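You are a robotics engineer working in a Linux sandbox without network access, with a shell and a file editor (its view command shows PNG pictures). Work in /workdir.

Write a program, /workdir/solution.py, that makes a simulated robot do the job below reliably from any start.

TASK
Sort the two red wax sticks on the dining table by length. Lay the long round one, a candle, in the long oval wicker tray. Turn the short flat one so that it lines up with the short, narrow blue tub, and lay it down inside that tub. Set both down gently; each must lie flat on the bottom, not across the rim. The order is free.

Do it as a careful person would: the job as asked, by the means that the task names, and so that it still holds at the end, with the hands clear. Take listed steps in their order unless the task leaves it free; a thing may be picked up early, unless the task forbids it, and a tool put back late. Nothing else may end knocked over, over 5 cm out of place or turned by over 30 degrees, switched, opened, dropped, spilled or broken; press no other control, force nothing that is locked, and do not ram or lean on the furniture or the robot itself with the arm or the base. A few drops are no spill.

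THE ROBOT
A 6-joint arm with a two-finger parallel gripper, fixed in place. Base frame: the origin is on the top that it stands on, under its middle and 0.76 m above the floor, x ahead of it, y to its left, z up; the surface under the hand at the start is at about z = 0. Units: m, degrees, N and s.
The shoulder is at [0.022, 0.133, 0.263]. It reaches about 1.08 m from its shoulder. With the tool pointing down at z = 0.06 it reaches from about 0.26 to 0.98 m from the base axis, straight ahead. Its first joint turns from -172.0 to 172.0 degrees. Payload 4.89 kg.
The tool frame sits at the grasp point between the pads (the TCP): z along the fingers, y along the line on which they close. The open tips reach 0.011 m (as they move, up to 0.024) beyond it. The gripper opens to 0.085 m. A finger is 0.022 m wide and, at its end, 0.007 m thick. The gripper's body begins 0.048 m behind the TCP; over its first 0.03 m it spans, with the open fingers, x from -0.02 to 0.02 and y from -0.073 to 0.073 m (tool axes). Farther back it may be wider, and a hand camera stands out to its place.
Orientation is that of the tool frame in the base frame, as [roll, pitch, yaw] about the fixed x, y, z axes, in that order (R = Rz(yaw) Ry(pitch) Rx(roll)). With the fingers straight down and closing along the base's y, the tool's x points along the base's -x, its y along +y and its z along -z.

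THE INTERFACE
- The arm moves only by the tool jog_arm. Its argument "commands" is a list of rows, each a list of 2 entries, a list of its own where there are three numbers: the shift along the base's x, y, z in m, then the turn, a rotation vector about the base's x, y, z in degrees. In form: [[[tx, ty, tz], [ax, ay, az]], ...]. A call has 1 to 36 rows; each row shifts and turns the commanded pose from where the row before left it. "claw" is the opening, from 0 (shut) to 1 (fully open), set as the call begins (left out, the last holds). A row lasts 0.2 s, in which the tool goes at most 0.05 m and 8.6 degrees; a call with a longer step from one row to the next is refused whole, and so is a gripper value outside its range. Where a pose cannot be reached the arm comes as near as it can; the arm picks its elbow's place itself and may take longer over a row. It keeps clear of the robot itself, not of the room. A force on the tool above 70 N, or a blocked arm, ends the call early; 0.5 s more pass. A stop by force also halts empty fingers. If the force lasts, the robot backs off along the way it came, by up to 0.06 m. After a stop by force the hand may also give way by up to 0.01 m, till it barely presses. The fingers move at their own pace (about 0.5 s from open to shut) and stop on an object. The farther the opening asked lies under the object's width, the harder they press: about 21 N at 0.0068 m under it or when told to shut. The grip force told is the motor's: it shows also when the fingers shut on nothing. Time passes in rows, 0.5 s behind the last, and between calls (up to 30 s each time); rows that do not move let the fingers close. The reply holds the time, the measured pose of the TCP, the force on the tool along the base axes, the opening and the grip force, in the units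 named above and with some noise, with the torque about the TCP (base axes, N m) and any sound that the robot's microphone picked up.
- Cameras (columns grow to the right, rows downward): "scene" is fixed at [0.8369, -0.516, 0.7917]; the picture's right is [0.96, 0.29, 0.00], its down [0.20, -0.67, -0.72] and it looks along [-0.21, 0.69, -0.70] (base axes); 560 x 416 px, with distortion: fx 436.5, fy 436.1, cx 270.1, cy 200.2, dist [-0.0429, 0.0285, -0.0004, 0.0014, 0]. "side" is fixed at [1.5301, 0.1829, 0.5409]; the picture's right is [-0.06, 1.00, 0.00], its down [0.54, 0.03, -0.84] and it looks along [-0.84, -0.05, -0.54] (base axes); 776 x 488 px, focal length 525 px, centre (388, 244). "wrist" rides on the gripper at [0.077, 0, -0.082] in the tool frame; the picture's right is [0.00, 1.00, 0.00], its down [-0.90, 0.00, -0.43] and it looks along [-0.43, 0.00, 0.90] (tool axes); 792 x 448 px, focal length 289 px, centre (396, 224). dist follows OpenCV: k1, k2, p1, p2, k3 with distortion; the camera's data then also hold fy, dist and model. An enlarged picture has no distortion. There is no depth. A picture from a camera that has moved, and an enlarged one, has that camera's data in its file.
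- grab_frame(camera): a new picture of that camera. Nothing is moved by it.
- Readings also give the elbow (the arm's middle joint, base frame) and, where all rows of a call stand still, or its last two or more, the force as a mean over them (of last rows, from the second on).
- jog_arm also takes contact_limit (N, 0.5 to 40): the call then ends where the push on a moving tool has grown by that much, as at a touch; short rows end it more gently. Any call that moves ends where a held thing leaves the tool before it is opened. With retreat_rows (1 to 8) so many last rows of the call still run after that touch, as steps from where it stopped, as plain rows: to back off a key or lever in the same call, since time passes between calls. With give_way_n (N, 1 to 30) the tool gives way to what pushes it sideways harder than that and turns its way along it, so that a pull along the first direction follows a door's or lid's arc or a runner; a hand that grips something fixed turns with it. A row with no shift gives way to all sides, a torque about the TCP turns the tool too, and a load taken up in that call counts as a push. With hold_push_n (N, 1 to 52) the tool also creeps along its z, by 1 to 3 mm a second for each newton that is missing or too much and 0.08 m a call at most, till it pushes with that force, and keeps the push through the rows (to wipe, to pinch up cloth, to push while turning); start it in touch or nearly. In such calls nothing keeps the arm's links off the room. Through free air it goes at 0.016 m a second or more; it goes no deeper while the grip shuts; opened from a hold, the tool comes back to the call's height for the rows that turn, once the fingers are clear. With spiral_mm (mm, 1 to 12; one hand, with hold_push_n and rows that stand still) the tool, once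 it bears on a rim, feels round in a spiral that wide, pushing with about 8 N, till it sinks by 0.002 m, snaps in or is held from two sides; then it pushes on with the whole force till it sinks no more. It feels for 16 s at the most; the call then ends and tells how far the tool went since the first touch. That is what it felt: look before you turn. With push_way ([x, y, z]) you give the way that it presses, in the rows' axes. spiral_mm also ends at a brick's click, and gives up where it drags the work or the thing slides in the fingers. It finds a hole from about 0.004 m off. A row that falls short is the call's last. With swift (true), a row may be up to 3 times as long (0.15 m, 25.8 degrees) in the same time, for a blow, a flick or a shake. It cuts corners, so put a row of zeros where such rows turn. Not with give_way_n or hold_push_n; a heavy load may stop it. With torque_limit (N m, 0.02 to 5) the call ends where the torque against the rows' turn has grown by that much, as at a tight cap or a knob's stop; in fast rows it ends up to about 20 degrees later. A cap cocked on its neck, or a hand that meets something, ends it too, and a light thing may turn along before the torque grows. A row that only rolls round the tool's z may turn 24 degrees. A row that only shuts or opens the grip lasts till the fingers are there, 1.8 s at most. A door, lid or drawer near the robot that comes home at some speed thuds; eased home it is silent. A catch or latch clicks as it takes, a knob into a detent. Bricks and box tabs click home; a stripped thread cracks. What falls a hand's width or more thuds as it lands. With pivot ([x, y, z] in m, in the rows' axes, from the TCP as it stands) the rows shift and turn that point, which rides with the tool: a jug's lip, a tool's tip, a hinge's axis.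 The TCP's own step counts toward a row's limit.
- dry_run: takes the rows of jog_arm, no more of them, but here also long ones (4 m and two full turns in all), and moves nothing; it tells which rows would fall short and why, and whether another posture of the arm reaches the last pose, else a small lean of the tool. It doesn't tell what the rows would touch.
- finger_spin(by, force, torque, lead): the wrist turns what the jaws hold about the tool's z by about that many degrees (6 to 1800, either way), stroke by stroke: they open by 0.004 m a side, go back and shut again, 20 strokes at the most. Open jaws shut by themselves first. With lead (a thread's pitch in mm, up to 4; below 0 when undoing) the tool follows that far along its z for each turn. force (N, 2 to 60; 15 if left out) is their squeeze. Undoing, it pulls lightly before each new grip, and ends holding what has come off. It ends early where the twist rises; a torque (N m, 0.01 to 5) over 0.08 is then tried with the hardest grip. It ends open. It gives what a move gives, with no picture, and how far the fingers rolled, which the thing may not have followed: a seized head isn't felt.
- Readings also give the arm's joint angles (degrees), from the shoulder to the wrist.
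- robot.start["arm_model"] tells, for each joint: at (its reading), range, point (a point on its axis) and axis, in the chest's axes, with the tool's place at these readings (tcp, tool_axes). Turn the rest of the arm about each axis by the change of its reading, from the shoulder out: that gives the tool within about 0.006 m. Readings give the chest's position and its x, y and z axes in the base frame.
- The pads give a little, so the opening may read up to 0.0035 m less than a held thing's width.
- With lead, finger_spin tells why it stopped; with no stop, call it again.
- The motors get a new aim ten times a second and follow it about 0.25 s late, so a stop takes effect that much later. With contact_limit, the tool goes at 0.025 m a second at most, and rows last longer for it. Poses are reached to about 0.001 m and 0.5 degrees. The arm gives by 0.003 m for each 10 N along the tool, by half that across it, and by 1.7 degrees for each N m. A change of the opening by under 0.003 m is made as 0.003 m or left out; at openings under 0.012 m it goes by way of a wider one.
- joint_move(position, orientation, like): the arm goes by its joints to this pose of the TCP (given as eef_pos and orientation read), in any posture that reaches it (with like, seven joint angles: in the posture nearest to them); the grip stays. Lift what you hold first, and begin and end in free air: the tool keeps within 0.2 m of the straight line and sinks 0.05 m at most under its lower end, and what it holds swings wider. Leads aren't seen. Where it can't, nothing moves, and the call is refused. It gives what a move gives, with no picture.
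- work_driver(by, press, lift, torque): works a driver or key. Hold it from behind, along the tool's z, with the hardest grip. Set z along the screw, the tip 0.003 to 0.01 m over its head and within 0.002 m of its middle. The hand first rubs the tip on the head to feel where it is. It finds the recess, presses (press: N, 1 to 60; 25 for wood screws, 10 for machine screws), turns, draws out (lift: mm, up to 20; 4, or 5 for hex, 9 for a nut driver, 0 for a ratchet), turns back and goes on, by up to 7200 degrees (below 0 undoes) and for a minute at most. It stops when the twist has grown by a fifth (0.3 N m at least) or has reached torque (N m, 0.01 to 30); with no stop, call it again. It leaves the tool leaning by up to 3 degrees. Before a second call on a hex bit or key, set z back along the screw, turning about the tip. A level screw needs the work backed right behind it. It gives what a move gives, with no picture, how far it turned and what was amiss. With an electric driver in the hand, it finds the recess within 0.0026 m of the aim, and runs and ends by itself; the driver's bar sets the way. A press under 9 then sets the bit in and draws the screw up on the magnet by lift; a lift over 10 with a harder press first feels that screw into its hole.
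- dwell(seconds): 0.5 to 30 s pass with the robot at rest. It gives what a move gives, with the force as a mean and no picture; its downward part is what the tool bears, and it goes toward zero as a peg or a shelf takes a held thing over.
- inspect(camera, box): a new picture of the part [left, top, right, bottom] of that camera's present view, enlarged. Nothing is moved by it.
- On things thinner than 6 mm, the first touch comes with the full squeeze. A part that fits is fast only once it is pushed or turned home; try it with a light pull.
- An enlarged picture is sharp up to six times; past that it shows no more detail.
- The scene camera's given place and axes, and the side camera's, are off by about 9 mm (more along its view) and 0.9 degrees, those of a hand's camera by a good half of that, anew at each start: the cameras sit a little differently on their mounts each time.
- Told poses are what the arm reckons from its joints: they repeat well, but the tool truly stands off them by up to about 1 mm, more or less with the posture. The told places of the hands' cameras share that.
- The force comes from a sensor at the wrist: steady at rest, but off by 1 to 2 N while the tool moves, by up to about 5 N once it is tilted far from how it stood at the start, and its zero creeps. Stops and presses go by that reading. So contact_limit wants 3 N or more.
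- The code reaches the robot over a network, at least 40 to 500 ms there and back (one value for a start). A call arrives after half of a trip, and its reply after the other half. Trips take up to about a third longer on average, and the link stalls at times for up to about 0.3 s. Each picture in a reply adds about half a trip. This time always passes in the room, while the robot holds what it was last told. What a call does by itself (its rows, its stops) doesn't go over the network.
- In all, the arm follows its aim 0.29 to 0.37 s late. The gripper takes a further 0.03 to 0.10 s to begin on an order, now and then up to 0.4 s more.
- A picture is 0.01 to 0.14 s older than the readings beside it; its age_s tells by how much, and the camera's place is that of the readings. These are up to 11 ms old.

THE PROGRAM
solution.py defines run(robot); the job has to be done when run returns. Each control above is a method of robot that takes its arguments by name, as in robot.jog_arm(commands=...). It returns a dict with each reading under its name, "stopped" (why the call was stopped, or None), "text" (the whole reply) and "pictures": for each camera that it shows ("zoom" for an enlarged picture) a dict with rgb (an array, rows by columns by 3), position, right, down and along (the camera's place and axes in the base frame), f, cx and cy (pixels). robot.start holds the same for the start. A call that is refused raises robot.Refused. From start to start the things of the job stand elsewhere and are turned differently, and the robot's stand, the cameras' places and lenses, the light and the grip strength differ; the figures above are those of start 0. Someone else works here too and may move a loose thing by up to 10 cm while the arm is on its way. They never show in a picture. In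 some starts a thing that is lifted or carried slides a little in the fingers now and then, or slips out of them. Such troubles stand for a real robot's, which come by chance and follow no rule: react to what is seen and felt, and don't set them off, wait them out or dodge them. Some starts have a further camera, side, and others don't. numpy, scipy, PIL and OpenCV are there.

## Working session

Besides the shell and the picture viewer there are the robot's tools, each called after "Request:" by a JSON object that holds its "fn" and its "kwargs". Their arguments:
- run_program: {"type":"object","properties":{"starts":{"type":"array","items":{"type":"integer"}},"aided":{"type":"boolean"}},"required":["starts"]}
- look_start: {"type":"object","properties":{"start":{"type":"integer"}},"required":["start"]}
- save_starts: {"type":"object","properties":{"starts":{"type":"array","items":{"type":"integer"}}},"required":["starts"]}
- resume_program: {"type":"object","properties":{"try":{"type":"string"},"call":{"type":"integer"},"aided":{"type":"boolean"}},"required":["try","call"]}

Start 0 reads:
time_s: 0.0
eef_pos: [0.5514, 0.2801, 0.275]
orientation: [180.0, 0.1, 180.0]
wrist_force: [0.0, 0.0, 0.0]
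torque: [0.0, 0.0, 0.0]
grip_width: 0.0853
grasp_force: 0.2
joint angles: [16.0, 12.5, 0.0, 101.8, 114.3, 90.0, 16.0]
elbow: [0.1462, 0.032, 0.6779]
chest position: [0.0, -0.0002, 0.2628]
chest axes: [[1.0, 0.0, 0.0], [0.0, 1.0, 0.0], [0.0, 0.0, 1.0]]
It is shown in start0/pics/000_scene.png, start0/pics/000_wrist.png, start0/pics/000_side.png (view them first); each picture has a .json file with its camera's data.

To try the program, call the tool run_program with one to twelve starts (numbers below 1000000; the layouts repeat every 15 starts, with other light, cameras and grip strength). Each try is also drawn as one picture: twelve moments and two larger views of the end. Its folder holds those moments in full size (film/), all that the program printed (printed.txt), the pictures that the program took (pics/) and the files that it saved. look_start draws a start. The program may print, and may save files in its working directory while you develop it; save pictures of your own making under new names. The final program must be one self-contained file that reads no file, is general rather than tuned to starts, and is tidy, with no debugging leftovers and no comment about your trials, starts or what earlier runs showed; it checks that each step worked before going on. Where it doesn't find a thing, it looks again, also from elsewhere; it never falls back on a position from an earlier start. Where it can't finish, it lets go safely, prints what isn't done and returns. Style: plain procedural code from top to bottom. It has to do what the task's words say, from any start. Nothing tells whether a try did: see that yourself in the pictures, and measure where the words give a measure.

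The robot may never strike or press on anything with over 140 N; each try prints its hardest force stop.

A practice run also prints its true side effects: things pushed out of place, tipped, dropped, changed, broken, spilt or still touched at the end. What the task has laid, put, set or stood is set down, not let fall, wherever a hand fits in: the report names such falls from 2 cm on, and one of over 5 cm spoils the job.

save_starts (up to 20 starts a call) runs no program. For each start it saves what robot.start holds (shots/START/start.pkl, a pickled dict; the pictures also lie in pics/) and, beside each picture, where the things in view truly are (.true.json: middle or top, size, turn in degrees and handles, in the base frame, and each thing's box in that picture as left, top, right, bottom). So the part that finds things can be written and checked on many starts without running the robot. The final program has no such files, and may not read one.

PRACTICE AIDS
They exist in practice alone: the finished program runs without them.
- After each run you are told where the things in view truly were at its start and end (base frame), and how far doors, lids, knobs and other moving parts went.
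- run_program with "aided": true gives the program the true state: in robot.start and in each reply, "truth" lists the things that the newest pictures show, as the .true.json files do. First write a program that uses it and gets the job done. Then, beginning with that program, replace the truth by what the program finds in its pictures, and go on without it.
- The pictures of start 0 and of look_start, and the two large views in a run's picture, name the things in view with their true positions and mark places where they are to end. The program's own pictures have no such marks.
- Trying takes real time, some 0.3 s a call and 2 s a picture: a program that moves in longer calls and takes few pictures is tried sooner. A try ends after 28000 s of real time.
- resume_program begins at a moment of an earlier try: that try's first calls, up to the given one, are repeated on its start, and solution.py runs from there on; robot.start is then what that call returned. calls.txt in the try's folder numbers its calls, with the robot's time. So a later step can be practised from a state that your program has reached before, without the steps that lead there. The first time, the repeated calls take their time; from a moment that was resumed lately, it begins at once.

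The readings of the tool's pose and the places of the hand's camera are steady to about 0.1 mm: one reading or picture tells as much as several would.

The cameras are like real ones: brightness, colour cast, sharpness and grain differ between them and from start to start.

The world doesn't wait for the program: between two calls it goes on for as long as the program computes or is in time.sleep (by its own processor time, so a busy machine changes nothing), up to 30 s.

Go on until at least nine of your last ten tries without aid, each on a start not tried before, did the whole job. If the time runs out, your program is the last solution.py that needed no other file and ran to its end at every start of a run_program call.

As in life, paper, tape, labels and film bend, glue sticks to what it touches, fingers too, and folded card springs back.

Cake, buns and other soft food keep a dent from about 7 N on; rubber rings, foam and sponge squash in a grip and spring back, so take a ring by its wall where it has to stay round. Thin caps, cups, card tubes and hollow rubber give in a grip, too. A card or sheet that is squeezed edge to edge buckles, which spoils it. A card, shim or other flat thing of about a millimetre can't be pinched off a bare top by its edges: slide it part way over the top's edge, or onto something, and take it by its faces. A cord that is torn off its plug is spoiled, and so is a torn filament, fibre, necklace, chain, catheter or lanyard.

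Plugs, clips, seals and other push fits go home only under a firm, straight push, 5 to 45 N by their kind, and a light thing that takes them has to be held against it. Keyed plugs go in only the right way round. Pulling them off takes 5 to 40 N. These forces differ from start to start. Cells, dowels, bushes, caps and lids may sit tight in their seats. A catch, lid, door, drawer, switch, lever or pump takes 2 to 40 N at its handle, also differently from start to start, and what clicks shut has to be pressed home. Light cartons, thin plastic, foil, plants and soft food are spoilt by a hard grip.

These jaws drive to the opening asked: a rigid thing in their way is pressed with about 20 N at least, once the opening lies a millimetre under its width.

```bash
cd /workdir; ls -laR . | head -50; cat start0/pics/*.json; nproc; python3 -V; pip list 2>/dev/null
```

```text
.:
total 16
drwxr-xr-x  4 agent agent 4096 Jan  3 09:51 .
drwxr-xr-x 22 root  root  4096 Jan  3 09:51 ..
drwxr-xr-x  2 agent agent 4096 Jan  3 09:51 pics
drwxr-xr-x  3 agent agent 4096 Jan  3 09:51 start0

./pics:
total 8
drwxr-xr-x 2 agent agent 4096 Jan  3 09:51 .
drwxr-xr-x 4 agent agent 4096 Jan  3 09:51 ..

./start0:
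total 12
drwxr-xr-x 3 agent agent 4096 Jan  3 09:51 .
drwxr-xr-x 4 agent agent 4096 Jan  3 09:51 ..
drwxr-xr-x 2 agent agent 4096 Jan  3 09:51 pics

./start0/pics:
total 1476
drwxr-xr-x 2 agent agent   4096 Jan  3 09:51 .
drwxr-xr-x 3 agent agent   4096 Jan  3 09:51 ..
-rw-r--r-- 1 agent agent    276 Jan  1  1970 000_scene.json
-rw-r--r-- 1 agent agent 347081 Jan  1  1970 000_scene.png
-rw-r--r-- 1 agent agent    198 Jan  1  1970 000_side.json
-rw-r--r-- 1 agent agent 674469 Jan  1  1970 000_side.png
-rw-r--r-- 1 agent agent    191 Jan  1  1970 000_wrist.json
-rw-r--r-- 1 agent agent 464311 Jan  1  1970 000_wrist.png
{"position": [0.8369, -0.516, 0.7917], "right": [0.9574, 0.2887, 0.0], "down": [0.2008, -0.6661, -0.7183], "along": [-0.2074, 0.6877, -0.6957], "f": 436.5, "cx": 270.1, "cy": 200.2, "fy": 436.1, "dist": [-0.0429, 0.0285, -0.0004, 0.0014, 0], "model": "radial", "age_s": 0.041}{"position": [1.5301, 0.1829, 0.5409], "right": [-0.0622, 0.9981, 0.0], "down": [0.5364, 0.0334, -0.8433], "along": [-0.8417, -0.0524, -0.5374], "f": 524.6, "cx": 388.0, "cy": 244.0, "age_s": 0.036}{"position": [0.4741, 0.2804, 0.3566], "right": [-0.0011, 1.0, 0.0006], "down": [0.9023, 0.0008, 0.431], "along": [0.431, 0.001, -0.9023], "f": 288.9, "cx": 396.0, "cy": 224.0, "age_s": 0.05}2
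Python 3.13.15
```

View /workdir/start0/pics/000_scene.png

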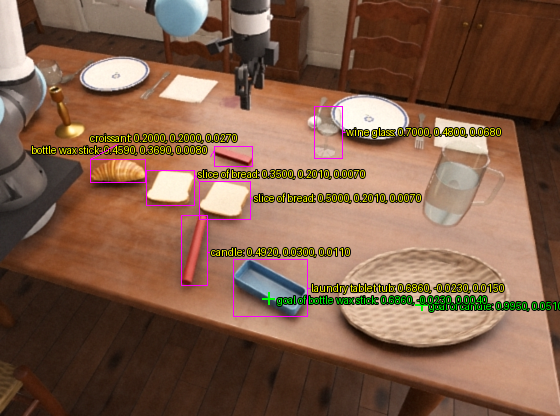

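View /workdir/start0/pics/000_wrist.png

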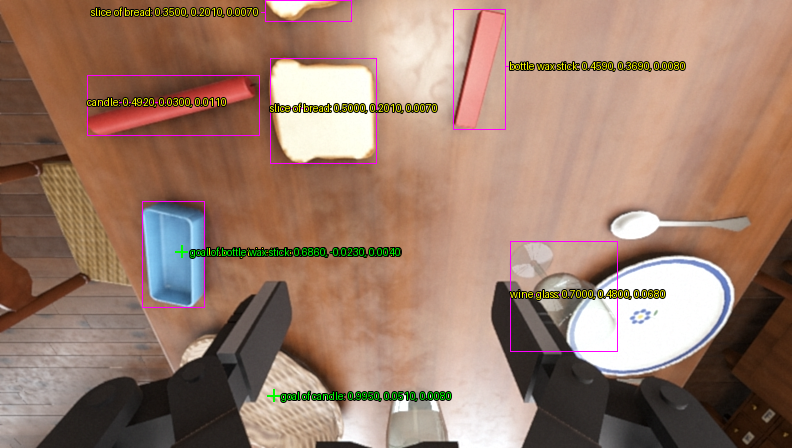

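View /workdir/start0/pics/000_side.png

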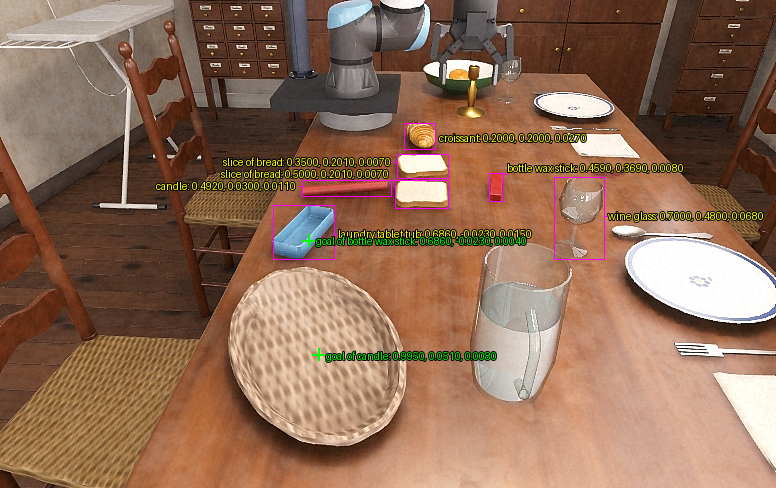

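Request:
{"fn": "save_starts", "kwargs": {"starts": [0,1,2,3,4,5,6,7,8,9,10,11,12,13,14,15,16,17,18,19]}}

```text
shots/0: start.pkl, pics/000_scene.true.json, pics/000_wrist.true.json, pics/000_side.true.json
shots/1: start.pkl, pics/000_scene.true.json, pics/000_wrist.true.json, pics/000_side.true.json
shots/2: start.pkl, pics/000_scene.true.json, pics/000_wrist.true.json, pics/000_side.true.json
shots/3: start.pkl, pics/000_scene.true.json, pics/000_wrist.true.json, pics/000_side.true.json
shots/4: start.pkl, pics/000_scene.true.json, pics/000_wrist.true.json, pics/000_side.true.json
shots/5: start.pkl, pics/000_scene.true.json, pics/000_wrist.true.json, pics/000_side.true.json
shots/6: start.pkl, pics/000_scene.true.json, pics/000_wrist.true.json, pics/000_side.true.json
shots/7: start.pkl, pics/000_scene.true.json, pics/000_wrist.true.json, pics/000_side.true.json
shots/8: start.pkl, pics/000_scene.true.json, pics/000_wrist.true.json, pics/000_side.true.json
shots/9: start.pkl, pics/000_scene.true.json, pics/000_wrist.true.json, pics/000_side.true.json
shots/10: start.pkl, pics/000_scene.true.json, pics/000_wrist.true.json, pics/000_side.true.json
shots/11: start.pkl, pics/000_scene.true.json, pics/000_wrist.true.json, pics/000_side.true.json
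shots/12: start.pkl, pics/000_scene.true.json, pics/000_wrist.true.json, pics/000_side.true.json
shots/13: start.pkl, pics/000_scene.true.json, pics/000_wrist.true.json, pics/000_side.true.json
shots/14: start.pkl, pics/000_scene.true.json, pics/000_wrist.true.json, pics/000_side.true.json
shots/15: start.pkl, pics/000_scene.true.json, pics/000_wrist.true.json, pics/000_side.true.json
shots/16: start.pkl, pics/000_scene.true.json, pics/000_wrist.true.json, pics/000_side.true.json
shots/17: start.pkl, pics/000_scene.true.json, pics/000_wrist.true.json, pics/000_side.true.json
shots/18: start.pkl, pics/000_scene.true.json, pics/000_wrist.true.json, pics/000_side.true.json
shots/19: start.pkl, pics/000_scene.true.json, pics/000_wrist.true.json, pics/000_side.true.json
```

```bash
cd /workdir; ls shots/0 shots/0/pics; cat shots/0/pics/*.true.json; python3 -c "
import pickle
d=pickle.load(open('shots/0/start.pkl','rb'))
for k,v in d.items():
    if k=='pictures':
        for c,p in v.items(): print(c,{a:(b.shape if a=='rgb' else b) for a,b in p.items()})
    else: print(k,':',v)
"
```

```text
shots/0:
pics
start.pkl

shots/0/pics:
000_scene.json
000_scene.png
000_scene.true.json
000_side.json
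000_side.png
000_side.true.json
000_wrist.json
000_wrist.png
000_wrist.true.json
{"time_s": 0.0, "things": [{"name": "candle", "centre": [0.492, 0.03, 0.011], "size": [0.022, 0.19, 0.022], "yaw": -167.0, "tilt": 0, "foot_top_z": [0.0, 0.022], "box": [181, 215, 207, 285]}, {"name": "wicker tray", "top": [0.995, 0.051, 0.008], "size": [0.234, 0.146], "yaw": -153.0}, {"name": "bottle wax stick", "centre": [0.459, 0.369, 0.008], "size": [0.11, 0.025, 0.016], "yaw": -9.0, "tilt": 0, "foot_top_z": [0.0, 0.016], "box": [214, 146, 252, 166]}, {"name": "laundry tablet tub", "top": [0.686, -0.023, 0.004], "size": [0.144, 0.054], "yaw": 164.0}, {"name": "slice of bread", "centre": [0.5, 0.201, 0.007], "corners": [[0.449, 0.155, 0.01], [0.547, 0.152, 0.007], [0.543, 0.254, 0.011], [0.454, 0.252, 0.01]], "top_z": 0.013, "box": [199, 181, 250, 219]}, {"name": "wine glass", "centre": [0.7, 0.48, 0.068], "size": [0.074, 0.074, 0.135], "yaw": 180.0, "tilt": 0, "foot_top_z": [0.0, 0.135], "box": [314, 106, 342, 158]}, {"name": "slice of bread", "centre": [0.35, 0.201, 0.007], "corners": [[0.308, 0.147, 0.01], [0.405, 0.161, 0.007], [0.383, 0.261, 0.011], [0.296, 0.243, 0.01]], "top_z": 0.013, "box": [146, 170, 194, 205]}, {"name": "laundry tablet tub", "centre": [0.686, -0.023, 0.015], "size": [0.15, 0.06, 0.03], "yaw": 164.0, "tilt": 0, "foot_top_z": [0.0, 0.03], "box": [233, 259, 307, 316]}, {"name": "croissant", "centre": [0.2, 0.2, 0.027], "size": [0.14, 0.066, 0.054], "yaw": -160.0, "tilt": 0, "foot_top_z": [0.0, 0.054], "box": [90, 159, 145, 182]}]}{"time_s": 0.0, "things": [{"name": "candle", "centre": [0.492, 0.03, 0.011], "size": [0.022, 0.19, 0.022], "yaw": -167.0, "tilt": 0, "foot_top_z": [0.0, 0.022], "box": [302, 180, 391, 196]}, {"name": "wicker tray", "top": [0.995, 0.051,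 0.008], "size": [0.234, 0.146], "yaw": -153.0}, {"name": "bottle wax stick", "centre": [0.459, 0.369, 0.008], "size": [0.11, 0.025, 0.016], "yaw": -9.0, "tilt": 0, "foot_top_z": [0.0, 0.016], "box": [489, 173, 503, 201]}, {"name": "laundry tablet tub", "top": [0.686, -0.023, 0.004], "size": [0.144, 0.054], "yaw": 164.0}, {"name": "slice of bread", "centre": [0.5, 0.201, 0.007], "corners": [[0.449, 0.155, 0.01], [0.547, 0.152, 0.007], [0.543, 0.254, 0.011], [0.454, 0.252, 0.01]], "top_z": 0.013, "box": [395, 180, 448, 208]}, {"name": "wine glass", "centre": [0.7, 0.48, 0.068], "size": [0.074, 0.074, 0.135], "yaw": 180.0, "tilt": 0, "foot_top_z": [0.0, 0.135], "box": [554, 177, 604, 259]}, {"name": "slice of bread", "centre": [0.35, 0.201, 0.007], "corners": [[0.308, 0.147, 0.01], [0.405, 0.161, 0.007], [0.383, 0.261, 0.011], [0.296, 0.243, 0.01]], "top_z": 0.013, "box": [397, 154, 448, 178]}, {"name": "laundry tablet tub", "centre": [0.686, -0.023, 0.015], "size": [0.15, 0.06, 0.03], "yaw": 164.0, "tilt": 0, "foot_top_z": [0.0, 0.03], "box": [273, 205, 334, 259]}, {"name": "croissant", "centre": [0.2, 0.2, 0.027], "size": [0.14, 0.066, 0.054], "yaw": -160.0, "tilt": 0, "foot_top_z": [0.0, 0.054], "box": [404, 123, 435, 149]}]}{"time_s": 0.0, "things": [{"name": "candle", "centre": [0.492, 0.03, 0.011], "size": [0.022, 0.19, 0.022], "yaw": -167.0, "tilt": 0, "foot_top_z": [0.0, 0.022], "box": [87, 75, 259, 135]}, {"name": "wicker tray", "top": [0.995, 0.051, 0.008], "size": [0.234, 0.146], "yaw": -153.0}, {"name": "bottle wax stick", "centre": [0.459, 0.369, 0.008], "size": [0.11, 0.025, 0.016], "yaw": -9.0, "tilt": 0, "foot_top_z": [0.0, 0.016], "box": [453, 9, 505, 129]}, {"name": "laundry tablet tub", "top": [0.686, -0.023, 0.004], "size": [0.144, 0.054], "yaw": 164.0},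 {"name": "slice of bread", "centre": [0.5, 0.201, 0.007], "corners": [[0.449, 0.155, 0.01], [0.547, 0.152, 0.007], [0.543, 0.254, 0.011], [0.454, 0.252, 0.01]], "top_z": 0.013, "box": [270, 58, 376, 163]}, {"name": "wine glass", "centre": [0.7, 0.48, 0.068], "size": [0.074, 0.074, 0.135], "yaw": 180.0, "tilt": 0, "foot_top_z": [0.0, 0.135], "box": [510, 241, 617, 351]}, {"name": "slice of bread", "centre": [0.35, 0.201, 0.007], "corners": [[0.308, 0.147, 0.01], [0.405, 0.161, 0.007], [0.383, 0.261, 0.011], [0.296, 0.243, 0.01]], "top_z": 0.013, "box": [265, 0, 351, 21]}, {"name": "laundry tablet tub", "centre": [0.686, -0.023, 0.015], "size": [0.15, 0.06, 0.03], "yaw": 164.0, "tilt": 0, "foot_top_z": [0.0, 0.03], "box": [142, 201, 204, 307]}, {"name": "croissant", "centre": [0.2, 0.2, 0.027], "size": [0.14, 0.066, 0.054], "yaw": -160.0, "tilt": 0, "foot_top_z": [0.0, 0.054]}]}stopped : None
text : time_s: 0.0
eef_pos: [0.5514, 0.2801, 0.275]
orientation: [180.0, 0.1, 180.0]
wrist_force: [0.0, 0.0, 0.0]
torque: [0.0, 0.0, 0.0]
grip_width: 0.0853
grasp_force: 0.2
joint angles: [16.0, 12.5, 0.0, 101.8, 114.3, 90.0, 16.0]
elbow: [0.1462, 0.032, 0.6779]
chest position: [0.0, -0.0002, 0.2628]
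chest axes: [[1.0, 0.0, 0.0], [0.0, 1.0, 0.0], [0.0, 0.0, 1.0]]
time_s : 0.0
eef_pos : [0.5514, 0.2801, 0.275]
orientation : [180.0, 0.1, 180.0]
wrist_force : [0.0, 0.0, 0.0]
torque : [0.0, 0.0, 0.0]
grip_width : 0.0853
grasp_force : 0.2
joint angles : [16.0, 12.5, 0.0, 101.8, 114.3, 90.0, 16.0]
elbow : [0.1462, 0.032, 0.6779]
chest position : [0.0, -0.0002, 0.2628]
chest axes : [[1.0, 0.0, 0.0], [0.0, 1.0, 0.0], [0.0, 0.0, 1.0]]
scene {'position': array([ 0.8369, -0.516 ,  0.7917]), 'right': array([0.9574, 0.2887, 0.    ]), 'down': array([ 0.2008, -0.6661, -0.7183]), 'along': array([-0.2074,  0.6877, -0.6957]), 'f': 436.5, 'cx': 270.1, 'cy': 200.2, 'fy': 436.1, 'dist': array([-0.0429,  0.0285, -0.0004,  0.0014,  0.    ]), 'model': 'radial', 'age_s': 0.041, 'rgb': (416, 560, 3)}
wrist {'position': array([0.4741, 0.2804, 0.3566]), 'right': array([-1.1e-03,  1.0e+00,  6.0e-04]), 'down': array([9.023e-01, 8.000e-04, 4.310e-01]), 'along': array([ 0.431 ,  0.001 , -0.9023]), 'f': 288.9, 'cx': 396.0, 'cy': 224.0, 'age_s': 0.05, 'rgb': (448, 792, 3)}
side {'position': array([1.5301, 0.1829, 0.5409]), 'right': array([-0.0622,  0.9981,  0.    ]), 'down': array([ 0.5364,  0.0334, -0.8433]), 'along': array([-0.8417, -0.0524, -0.5374]), 'f': 524.6, 'cx': 388.0, 'cy': 244.0, 'age_s': 0.036, 'rgb': (488, 776, 3)}
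arm_model : {'at': [15.99, 12.49, 0.0, 101.76, 114.29, 90.03, 15.96], 'range': [[-170.0, 170.0], [-95.0, 112.0], [0.0, 0.0], [2.0, 164.0], [-66.0, 273.0], [-170.0, 170.0], [-175.0, 175.0]], 'point': [[0.06, 0.0, 0.0], [0.022, 0.1327, 0.0], [0.022, 0.1327, 0.0], [0.1464, 0.032, 0.415], [0.49, 0.1305, 0.254], [0.455, 0.2526, 0.254], [0.5513, 0.2801, 0.1541]], 'axis': [[0.0, 0.0, 1.0], [-0.2755, 0.9613, 0.0], [0.0, 0.0, 0.0], [-0.2755, 0.9613, 0.0], [0.2755, -0.9613, 0.0], [-0.9613, -0.2755, -0.0009], [0.001, -0.0002, -1.0]], 'slides': [False, False, False, False, False, False, False], 'tcp': [0.5514, 0.2801, 0.0121], 'tool_axes': [[-1.0, -0.0006, -0.001], [-0.0006, 1.0, -0.0002], [0.001, -0.0002, -1.0]]}
```

```bash
cd /workdir; cat > lay.py <<'E'
import json,glob,pickle,sys
for s in range(20):
    d=pickle.load(open(f'shots/{s}/start.pkl','rb'))
    print('==',s,d['eef_pos'],d['orientation'],d['joint angles'],d['chest position'],d['arm_model']['point'][1],{c:(p['rgb'].shape[:2],p['f'],p.get('model'), p['position'].round(2).tolist()) for c,p in d['pictures'].items()})
    seen={}
    for f in glob.glob(f'shots/{s}/pics/*.true.json'):
        for t in json.load(open(f))['things']:
            k=(t['name'],tuple(t.get('centre',t.get('top'))))
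            seen[k]=t
    for k,t in sorted(seen.items()):
        print('   ',k,t.get('size'),t.get('yaw'))
E
python3 lay.py
python3 -c "
from PIL import Image
for n,c in enumerate(['scene','wrist']):
  for part in range(2):
    ims=[Image.open(f'shots/{s}/pics/000_{c}.png').convert('RGB') for s in range(part*9,part*9+9)]
    W,H=640,440
    o=Image.new('RGB',(W*3,H*3))
    for i,m in enumerate(ims):
        m.thumbnail((W,H)); o.paste(m,(i%3*W,i//3*H))
    o.save(f'pics/m_{c}{part}.png')
"
```

```text
== 0 [0.5514, 0.2801, 0.275] [180.0, 0.1, 180.0] [16.0, 12.5, 0.0, 101.8, 114.3, 90.0, 16.0] [0.0, -0.0002, 0.2628] [0.022, 0.1327, 0.0] {'scene': ((416, 560), 436.5, 'radial', [0.84, -0.52, 0.79]), 'wrist': ((448, 792), 288.9, None, [0.47, 0.28, 0.36]), 'side': ((488, 776), 524.6, None, [1.53, 0.18, 0.54])}
    ('bottle wax stick', (0.459, 0.369, 0.008)) [0.11, 0.025, 0.016] -9.0
    ('candle', (0.492, 0.03, 0.011)) [0.022, 0.19, 0.022] -167.0
    ('croissant', (0.2, 0.2, 0.027)) [0.14, 0.066, 0.054] -160.0
    ('laundry tablet tub', (0.686, -0.023, 0.004)) [0.144, 0.054] 164.0
    ('laundry tablet tub', (0.686, -0.023, 0.015)) [0.15, 0.06, 0.03] 164.0
    ('slice of bread', (0.35, 0.201, 0.007)) None None
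    ('slice of bread', (0.5, 0.201, 0.007)) None None
    ('wicker tray', (0.995, 0.051, 0.008)) [0.234, 0.146] -153.0
    ('wine glass', (0.7, 0.48, 0.068)) [0.074, 0.074, 0.135] 180.0
== 1 [0.4618, 0.0316, 0.2797] [180.0, 0.0, -179.9] [-15.0, -10.6, 0.0, 124.5, 113.9, 90.0, -15.0] [0.0001, 0.0002, 0.2629] [0.0956, 0.1333, 0.0] {'scene': ((416, 560), 450.0, 'radial', [1.13, -0.38, 0.7]), 'wrist': ((448, 792), 288.9, None, [0.38, 0.03, 0.36]), 'side': ((488, 776), 670.4, None, [-0.07, 0.66, 0.44])}
    ('bottle wax stick', (0.465, 0.328, 0.008)) [0.11, 0.025, 0.016] -78.0
    ('candle', (0.455, -0.06, 0.011)) [0.022, 0.19, 0.022] -74.0
    ('croissant', (0.2, 0.15, 0.027)) [0.14, 0.066, 0.054] -160.0
    ('laundry tablet tub', (0.652, 0.03, 0.004)) [0.144, 0.054] -15.0
    ('laundry tablet tub', (0.652, 0.03, 0.015)) [0.15, 0.06, 0.03] -15.0
    ('slice of bread', (0.35, 0.151, 0.007)) None None
    ('slice of bread', (0.5, 0.151, 0.007)) None None
    ('wicker tray', (0.92, -0.002, 0.008)) [0.234, 0.146] -84.0
== 2 [0.3729, -0.2213, 0.2099] [180.0, 0.0, 180.0] [-55.7, -7.7, 0.0, 134.0, 126.3, 90.0, -55.7] [0.0001, 0.0, 0.2631] [0.1741, 0.0777, 0.0] {'scene': ((416, 560), 434.9, 'radial', [1.15, -0.2, 0.78]), 'wrist': ((448, 792), 288.9, None, [0.3, -0.22, 0.29]), 'side': ((488, 776), 612.2, None, [0.75, -0.74, 0.44])}
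    ('bottle wax stick', (0.611, 0.398, 0.008)) [0.11, 0.025, 0.016] -156.0
    ('candle', (0.362, -0.034, 0.011)) [0.022, 0.19, 0.022] 59.0
    ('croissant', (0.25, 0.15, 0.027)) [0.14, 0.066, 0.054] -160.0
    ('laundry tablet tub', (0.708, 0.027, 0.004)) [0.144, 0.054] -133.0
    ('slice of bread', (0.4, 0.151, 0.007)) None None
    ('wicker tray', (0.9, 0.05, 0.008)) [0.234, 0.146] -90.0
== 3 [0.4356, -0.3537, 0.2885] [-180.0, 0.0, -180.0] [-58.3, 5.2, 0.0, 108.2, 113.4, 90.0, -58.3] [0.0001, 0.0, 0.2631] [0.1775, 0.0724, 0.0] {'scene': ((416, 560), 500.7, 'radial', [1.75, 0.13, 0.96]), 'wrist': ((448, 792), 288.9, None, [0.36, -0.35, 0.37]), 'side': ((488, 776), 601.5, None, [1.32, -0.68, 0.49])}
    ('bottle wax stick', (0.702, 0.309, 0.008)) [0.11, 0.025, 0.016] 55.0
    ('candle', (0.279, 0.013, 0.011)) [0.022, 0.19, 0.022] -110.0
    ('laundry tablet tub', (0.7, -0.062, 0.004)) [0.144, 0.054] -82.0
    ('wicker tray', (1.053, 0.033, 0.008)) [0.234, 0.146] -171.0
== 4 [0.4901, -0.2293, 0.2119] [-180.0, 0.0, -180.0] [-44.0, 7.0, 0.0, 119.0, 126.1, 90.0, -44.0] [-0.0, -0.0001, 0.2629] [0.1559, 0.0993, 0.0] {'scene': ((416, 560), 334.4, 'radial', [1.42, 0.09, 0.85]), 'wrist': ((448, 792), 288.9, None, [0.41, -0.23, 0.29]), 'side': ((488, 776), 572.0, None, [0.89, -0.89, 0.44])}
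    ('bottle wax stick', (0.585, 0.334, 0.008)) [0.11, 0.025, 0.016] 106.0
    ('candle', (0.329, -0.114, 0.011)) [0.022, 0.19, 0.022] 149.0
    ('laundry tablet tub', (0.736, -0.077, 0.004)) [0.144, 0.054] 139.0
    ('laundry tablet tub', (0.736, -0.077, 0.015)) [0.15, 0.06, 0.03] 139.0
    ('slice of bread', (0.4, 0.151, 0.007)) None None
    ('slice of bread', (0.55, 0.151, 0.007)) None None
    ('wicker tray', (1.055, -0.018, 0.008)) [0.234, 0.146] -157.0
== 5 [0.5351, -0.1262, 0.2402] [-180.0, 0.0, 179.8] [-30.7, 5.1, 0.0, 116.2, 121.4, 90.0, -30.5] [0.0, 0.0001, 0.2631] [0.1304, 0.1187, 0.0] {'scene': ((416, 560), 414.5, 'radial', [0.21, -1.0, 0.87]), 'wrist': ((448, 792), 288.9, None, [0.46, -0.13, 0.32]), 'side': ((488, 776), 670.4, None, [-0.16, -1.12, 0.31])}
    ('bottle wax stick', (0.602, -0.139, 0.008)) [0.11, 0.025, 0.016] 124.0
    ('candle', (0.136, -0.27, 0.011)) [0.022, 0.19, 0.022] 156.0
    ('croissant', (0.247, -0.035, 0.027)) [0.14, 0.066, 0.054] 155.0
    ('laundry tablet tub', (0.506, -0.404, 0.004)) [0.144, 0.054] 29.0
    ('laundry tablet tub', (0.506, -0.404, 0.015)) [0.15, 0.06, 0.03] 29.0
    ('slice of bread', (0.354, -0.141, 0.007)) None None
    ('slice of bread', (0.46, -0.247, 0.007)) None None
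    ('soup spoon', (0.892, -0.013, 0.005)) [0.039, 0.193, 0.009] 135.0
    ('wicker tray', (0.694, -0.629, 0.008)) [0.234, 0.146] -57.0
    ('wine glass', (0.799, -0.191, 0.068)) [0.074, 0.074, 0.135] 135.0
== 6 [0.6067, 0.0383, 0.2995] [180.0, 0.1, 180.0] [-10.2, 8.8, 0.0, 102.3, 111.3, 90.0, -10.2] [0.0002, -0.0, 0.263] [0.0843, 0.1358, 0.0] {'scene': ((416, 560), 460.6, 'radial', [1.37, -0.29, 0.65]), 'wrist': ((448, 792), 288.9, None, [0.53, 0.04, 0.38]), 'side': ((488, 776), 614.6, None, [1.53, 0.48, 0.39])}
    ('bottle wax stick', (0.626, 0.391, 0.008)) [0.11, 0.025, 0.016] 71.0
    ('candle', (0.315, 0.045, 0.011)) [0.022, 0.19, 0.022] 125.0
    ('laundry tablet tub', (0.722, -0.1, 0.004)) [0.144, 0.054] -10.0
    ('laundry tablet tub', (0.722, -0.1, 0.015)) [0.15, 0.06, 0.03] -10.0
    ('slice of bread', (0.4, 0.201, 0.007)) None None
    ('slice of bread', (0.55, 0.201, 0.007)) None None
    ('wicker tray', (1.055, 0.046, 0.008)) [0.234, 0.146] 81.0
== 7 [0.5439, -0.0043, 0.2529] [-180.0, 0.0, 180.0] [-16.6, 3.2, 0.0, 116.2, 119.4, 90.0, -16.6] [0.0001, -0.0001, 0.263] [0.0994, 0.1323, 0.0] {'scene': ((416, 560), 426.8, 'radial', [0.81, 0.81, 0.77]), 'wrist': ((448, 792), 288.9, None, [0.47, -0.0, 0.33]), 'side': ((488, 776), 670.4, None, [1.55, 0.3, 0.36])}
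    ('bottle wax stick', (0.466, 0.35, 0.008)) [0.11, 0.025, 0.016] -167.0
    ('candle', (0.519, -0.056, 0.011)) [0.022, 0.19, 0.022] -106.0
    ('croissant', (0.2, 0.15, 0.027)) [0.14, 0.066, 0.054] -160.0
    ('laundry tablet tub', (0.687, -0.099, 0.004)) [0.144, 0.054] -83.0
    ('laundry tablet tub', (0.687, -0.099, 0.015)) [0.15, 0.06, 0.03] -83.0
    ('slice of bread', (0.35, 0.151, 0.007)) None None
    ('slice of bread', (0.5, 0.151, 0.007)) None None
    ('wicker tray', (0.972, -0.05, 0.008)) [0.234, 0.146] 178.0
== 8 [0.4723, -0.3521, 0.3149] [180.0, 0.0, -180.0] [-54.8, 7.4, 0.0, 101.6, 108.9, 90.0, -54.8] [0.0001, 0.0, 0.2631] [0.1728, 0.0795, 0.0] {'scene': ((416, 560), 391.8, 'radial', [1.37, -0.23, 0.79]), 'wrist': ((448, 792), 288.9, None, [0.39, -0.35, 0.4]), 'side': ((488, 776), 525.6, None, [1.52, 0.36, 0.47])}
    ('bottle wax stick', (0.564, 0.319, 0.008)) [0.11, 0.025, 0.016] 108.0
    ('candle', (0.399, -0.115, 0.011)) [0.022, 0.19, 0.022] -150.0
    ('laundry tablet tub', (0.796, -0.081, 0.004)) [0.144, 0.054] -99.0
    ('wicker tray', (1.038, 0.068, 0.008)) [0.234, 0.146] -4.0
== 9 [0.428, -0.1803, 0.2928] [-179.9, 0.1, -180.0] [-45.2, -10.4, 0.0, 122.3, 112.0, 90.0, -45.2] [0.0001, -0.0001, 0.263] [0.1579, 0.0972, 0.0] {'scene': ((416, 560), 332.6, 'radial', [1.05, 0.27, 0.91]), 'wrist': ((448, 792), 288.9, None, [0.35, -0.18, 0.37]), 'side': ((488, 776), 670.4, None, [1.43, -0.1, 0.33])}
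    ('bottle wax stick', (0.639, 0.277, 0.008)) [0.11, 0.025, 0.016] 1.0
    ('candle', (0.323, -0.12, 0.011)) [0.022, 0.19, 0.022] -96.0
    ('laundry tablet tub', (0.694, -0.131, 0.004)) [0.144, 0.054] -22.0
    ('laundry tablet tub', (0.694, -0.131, 0.015)) [0.15, 0.06, 0.03] -22.0
    ('slice of bread', (0.4, 0.151, 0.007)) None None
    ('wicker tray', (0.9, 0.05, 0.008)) [0.234, 0.146] -90.0
== 10 [0.594, -0.0299, 0.2758] [-180.0, 0.0, 180.0] [-17.7, 8.5, 0.0, 106.5, 115.0, 90.0, -17.7] [0.0, 0.0, 0.263] [0.102, 0.1314, 0.0] {'scene': ((416, 560), 542.8, 'radial', [0.86, 0.62, 0.74]), 'wrist': ((448, 792), 288.9, None, [0.52, -0.03, 0.36]), 'side': ((488, 776), 670.4, None, [0.84, -0.75, 0.3])}
    ('bottle wax stick', (0.65, 0.219, 0.008)) [0.11, 0.025, 0.016] -62.0
    ('candle', (0.492, -0.047, 0.011)) [0.022, 0.19, 0.022] -128.0
    ('laundry tablet tub', (0.65, -0.069, 0.004)) [0.144, 0.054] -92.0
    ('laundry tablet tub', (0.65, -0.069, 0.015)) [0.15, 0.06, 0.03] -92.0
    ('slice of bread', (0.35, 0.151, 0.007)) None None
    ('slice of bread', (0.5, 0.151, 0.007)) None None
    ('wicker tray', (0.897, -0.043, 0.008)) [0.234, 0.146] -81.0
    ('wicker tray', (0.897, -0.043, 0.014)) [0.352, 0.209, 0.027] -81.0
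== 11 [0.5296, 0.28, 0.2882] [180.0, 0.0, 180.0] [16.6, 9.3, 0.0, 103.6, 112.9, 90.0, 16.6] [-0.0001, 0.0001, 0.2629] [0.0205, 0.1322, 0.0] {'scene': ((416, 560), 416.6, 'radial', [1.38, 0.27, 0.61]), 'wrist': ((448, 792), 288.9, None, [0.45, 0.28, 0.37]), 'side': ((488, 776), 610.4, None, [0.92, -0.66, 0.49])}
    ('bottle wax stick', (0.608, 0.327, 0.008)) [0.11, 0.025, 0.016] -78.0
    ('candle', (0.47, -0.008, 0.011)) [0.022, 0.19, 0.022] -90.0
    ('croissant', (0.2, 0.15, 0.027)) [0.14, 0.066, 0.054] -160.0
    ('laundry tablet tub', (0.628, -0.126, 0.004)) [0.144, 0.054] 174.0
    ('slice of bread', (0.35, 0.151, 0.007)) None None
    ('slice of bread', (0.5, 0.151, 0.007)) None None
    ('soup spoon', (0.64, 0.621, 0.005)) [0.039, 0.193, 0.009] 180.0
    ('wicker tray', (0.969, -0.05, 0.008)) [0.234, 0.146] 85.0
    ('wine glass', (0.7, 0.43, 0.068)) [0.074, 0.074, 0.135] 180.0
== 12 [0.5281, 0.0566, 0.2229] [179.8, -0.1, 179.9] [-9.7, 3.9, 0.0, 120.5, 124.3, 89.8, -9.6] [0.0, 0.0, 0.263] [0.0832, 0.136, 0.0] {'scene': ((416, 560), 422.8, 'radial', [1.35, 0.21, 0.64]), 'wrist': ((448, 792), 288.9, None, [0.45, 0.06, 0.3]), 'side': ((488, 776), 670.4, None, [0.05, 0.89, 0.48])}
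    ('bottle wax stick', (0.595, 0.363, 0.008)) [0.11, 0.025, 0.016] -14.0
    ('candle', (0.338, -0.088, 0.011)) [0.022, 0.19, 0.022] -87.0
    ('croissant', (0.2, 0.2, 0.027)) [0.14, 0.066, 0.054] -160.0
    ('laundry tablet tub', (0.643, 0.154, 0.004)) [0.144, 0.054] 107.0
    ('laundry tablet tub', (0.643, 0.154, 0.015)) [0.15, 0.06, 0.03] 107.0
    ('slice of bread', (0.35, 0.201, 0.007)) None None
    ('slice of bread', (0.5, 0.201, 0.007)) None None
    ('wicker tray', (0.885, 0.042, 0.008)) [0.234, 0.146] 88.0
    ('wicker tray', (0.885, 0.042, 0.014)) [0.352, 0.209, 0.027] 88.0
== 13 [0.3405, 0.2651, 0.3121] [-179.9, -0.1, 180.0] [23.1, -15.1, 0.0, 122.8, 107.6, 90.0, 23.1] [-0.0001, -0.0, 0.263] [0.0059, 0.1269, 0.0] {'scene': ((416, 560), 436.4, 'radial', [0.84, -0.45, 0.95]), 'wrist': ((448, 792), 288.9, None, [0.26, 0.27, 0.39]), 'side': ((488, 776), 670.4, None, [1.25, -0.61, 0.34])}
    ('bottle wax stick', (0.495, 0.31, 0.008)) [0.11, 0.025, 0.016] 92.0
    ('candle', (0.324, -0.098, 0.011)) [0.022, 0.19, 0.022] 14.0
    ('croissant', (0.2, 0.15, 0.027)) [0.14, 0.066, 0.054] -160.0
    ('laundry tablet tub', (0.666, -0.091, 0.004)) [0.144, 0.054] 120.0
    ('slice of bread', (0.35, 0.151, 0.007)) None None
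    ('slice of bread', (0.5, 0.151, 0.007)) None None
    ('wicker tray', (0.942, 0.003, 0.008)) [0.234, 0.146] 16.0
== 14 [0.5851, 0.2203, 0.2412] [180.0, 0.0, -179.6] [9.2, 15.1, 0.0, 103.9, 119.0, 90.0, 8.8] [-0.0001, 0.0001, 0.263] [0.038, 0.1362, 0.0] {'scene': ((416, 560), 380.7, 'radial', [1.43, 0.03, 0.72]), 'wrist': ((448, 792), 288.9, None, [0.51, 0.22, 0.32]), 'side': ((488, 776), 572.6, None, [0.43, -0.74, 0.52])}
    ('bottle wax stick', (0.576, 0.351, 0.008)) [0.11, 0.025, 0.016] -22.0
    ('candle', (0.464, -0.093, 0.011)) [0.022, 0.19, 0.022] -83.0
    ('croissant', (0.25, 0.15, 0.027)) [0.14, 0.066, 0.054] -160.0
    ('laundry tablet tub', (0.724, -0.078, 0.004)) [0.144, 0.054] 11.0
    ('laundry tablet tub', (0.724, -0.078, 0.015)) [0.15, 0.06, 0.03] 11.0
    ('slice of bread', (0.4, 0.151, 0.007)) None None
    ('slice of bread', (0.55, 0.151, 0.007)) None None
    ('wicker tray', (0.998, -0.091, 0.008)) [0.234, 0.146] -176.0
    ('wine glass', (0.75, 0.43, 0.068)) [0.074, 0.074, 0.135] 180.0
== 15 [0.4871, 0.3883, 0.284] [-180.0, 0.0, 180.0] [28.9, 13.5, 0.0, 99.0, 112.5, 90.0, 28.9] [0.0, 0.0001, 0.2631] [-0.0066, 0.1209, 0.0] {'scene': ((416, 560), 340.7, 'radial', [1.25, 0.03, 0.89]), 'wrist': ((448, 792), 288.9, None, [0.41, 0.39, 0.37]), 'side': ((488, 776), 670.4, None, [1.24, -0.55, 0.38])}
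    ('bottle wax stick', (0.459, 0.369, 0.008)) [0.11, 0.025, 0.016] -9.0
    ('candle', (0.492, 0.03, 0.011)) [0.022, 0.19, 0.022] -167.0
    ('croissant', (0.2, 0.2, 0.027)) [0.14, 0.066, 0.054] -160.0
    ('laundry tablet tub', (0.686, -0.023, 0.004)) [0.144, 0.054] 164.0
    ('slice of bread', (0.35, 0.201, 0.007)) None None
    ('slice of bread', (0.5, 0.201, 0.007)) None None
    ('soup spoon', (0.64, 0.671, 0.005)) [0.039, 0.193, 0.009] 180.0
    ('wicker tray', (0.995, 0.051, 0.008)) [0.234, 0.146] -153.0
    ('wine glass', (0.7, 0.48, 0.068)) [0.074, 0.074, 0.135] 180.0
== 16 [0.435, 0.3821, 0.2248] [180.0, 0.0, 180.0] [31.1, 12.0, 0.0, 110.7, 122.7, 90.0, 31.1] [-0.0001, 0.0, 0.263] [-0.0112, 0.1182, 0.0] {'scene': ((416, 560), 544.3, 'radial', [1.23, -0.69, 0.88]), 'wrist': ((448, 792), 288.9, None, [0.36, 0.38, 0.31]), 'side': ((488, 776), 582.1, None, [1.43, -0.02, 0.51])}
    ('bottle wax stick', (0.465, 0.328, 0.008)) [0.11, 0.025, 0.016] -78.0
    ('candle', (0.455, -0.06, 0.011)) [0.022, 0.19, 0.022] -74.0
    ('croissant', (0.2, 0.15, 0.027)) [0.14, 0.066, 0.054] -160.0
    ('dinner napkin', (0.18, 0.63, 0.002)) None None
    ('laundry tablet tub', (0.652, 0.03, 0.004)) [0.144, 0.054] -15.0
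    ('slice of bread', (0.35, 0.151, 0.007)) None None
    ('slice of bread', (0.5, 0.151, 0.007)) None None
    ('soup spoon', (0.64, 0.621, 0.005)) [0.039, 0.193, 0.009] 180.0
    ('wicker tray', (0.92, -0.002, 0.008)) [0.234, 0.146] -84.0
    ('wine glass', (0.7, 0.43, 0.068)) [0.074, 0.074, 0.135] 180.0
== 17 [0.415, 0.374, 0.208] [180.0, 0.1, 179.9] [31.5, 10.9, 0.0, 115.1, 126.0, 90.0, 31.5] [0.0, 0.0, 0.263] [-0.0121, 0.1177, 0.0] {'scene': ((416, 560), 460.2, 'radial', [0.93, -0.48, 0.72]), 'wrist': ((448, 792), 288.9, None, [0.34, 0.37, 0.29]), 'side': ((488, 776), 630.6, None, [0.23, -0.67, 0.45])}
    ('bottle wax stick', (0.611, 0.398, 0.008)) [0.11, 0.025, 0.016] -156.0
    ('candle', (0.362, -0.035, 0.011)) [0.022, 0.19, 0.022] 59.0
    ('croissant', (0.25, 0.15, 0.027)) [0.14, 0.066, 0.054] -160.0
    ('dinner napkin', (0.23, 0.63, 0.002)) None None
    ('laundry tablet tub', (0.708, 0.027, 0.004)) [0.144, 0.054] -133.0
    ('slice of bread', (0.4, 0.151, 0.007)) None None
    ('slice of bread', (0.55, 0.151, 0.007)) None None
    ('soup spoon', (0.69, 0.621, 0.005)) [0.039, 0.193, 0.009] 180.0
    ('table fork', (0.11, 0.62, 0.003)) [0.024, 0.195, 0.005] 180.0
    ('wicker tray', (0.9, 0.05, 0.008)) [0.234, 0.146] -90.0
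    ('wine glass', (0.75, 0.43, 0.068)) [0.074, 0.074, 0.135] 180.0
== 18 [0.5462, 0.026, 0.2239] [180.0, 0.0, 180.0] [-12.9, 5.9, 0.0, 118.3, 124.1, 90.0, -12.9] [-0.0001, -0.0001, 0.263] [0.0908, 0.1345, 0.0] {'scene': ((416, 560), 362.5, 'radial', [1.27, 0.38, 0.91]), 'wrist': ((448, 792), 288.9, None, [0.47, 0.03, 0.31]), 'side': ((488, 776), 632.8, None, [0.87, -0.83, 0.5])}
    ('bottle wax stick', (0.702, 0.309, 0.008)) [0.11, 0.025, 0.016] 55.0
    ('candle', (0.279, 0.013, 0.011)) [0.022, 0.19, 0.022] -110.0
    ('croissant', (0.25, 0.15, 0.027)) [0.14, 0.066, 0.054] -160.0
    ('laundry tablet tub', (0.7, -0.062, 0.004)) [0.144, 0.054] -82.0
    ('laundry tablet tub', (0.7, -0.062, 0.015)) [0.15, 0.06, 0.03] -82.0
    ('slice of bread', (0.4, 0.151, 0.007)) None None
    ('slice of bread', (0.55, 0.151, 0.007)) None None
    ('wicker tray', (1.053, 0.033, 0.008)) [0.234, 0.146] -171.0
== 19 [0.4937, -0.1292, 0.2664] [-180.0, -0.1, 180.0] [-33.8, -2.1, 0.0, 119.4, 117.1, 90.0, -33.7] [-0.0001, -0.0, 0.2631] [0.1368, 0.1147, 0.0] {'scene': ((416, 560), 402.9, 'radial', [1.12, 0.54, 0.98]), 'wrist': ((448, 792), 288.9, None, [0.42, -0.13, 0.35]), 'side': ((488, 776), 670.4, None, [1.41, -0.57, 0.39])}
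    ('bottle wax stick', (0.585, 0.334, 0.008)) [0.11, 0.025, 0.016] 106.0
    ('candle', (0.329, -0.114, 0.011)) [0.022, 0.19, 0.022] 149.0
    ('croissant', (0.25, 0.15, 0.027)) [0.14, 0.066, 0.054] -160.0
    ('laundry tablet tub', (0.736, -0.077, 0.004)) [0.144, 0.054] 139.0
    ('laundry tablet tub', (0.736, -0.077, 0.015)) [0.15, 0.06, 0.03] 139.0
    ('slice of bread', (0.4, 0.151, 0.007)) None None
    ('slice of bread', (0.55, 0.151, 0.007)) None None
    ('wicker tray', (1.055, -0.018, 0.008)) [0.234, 0.146] -157.0
```

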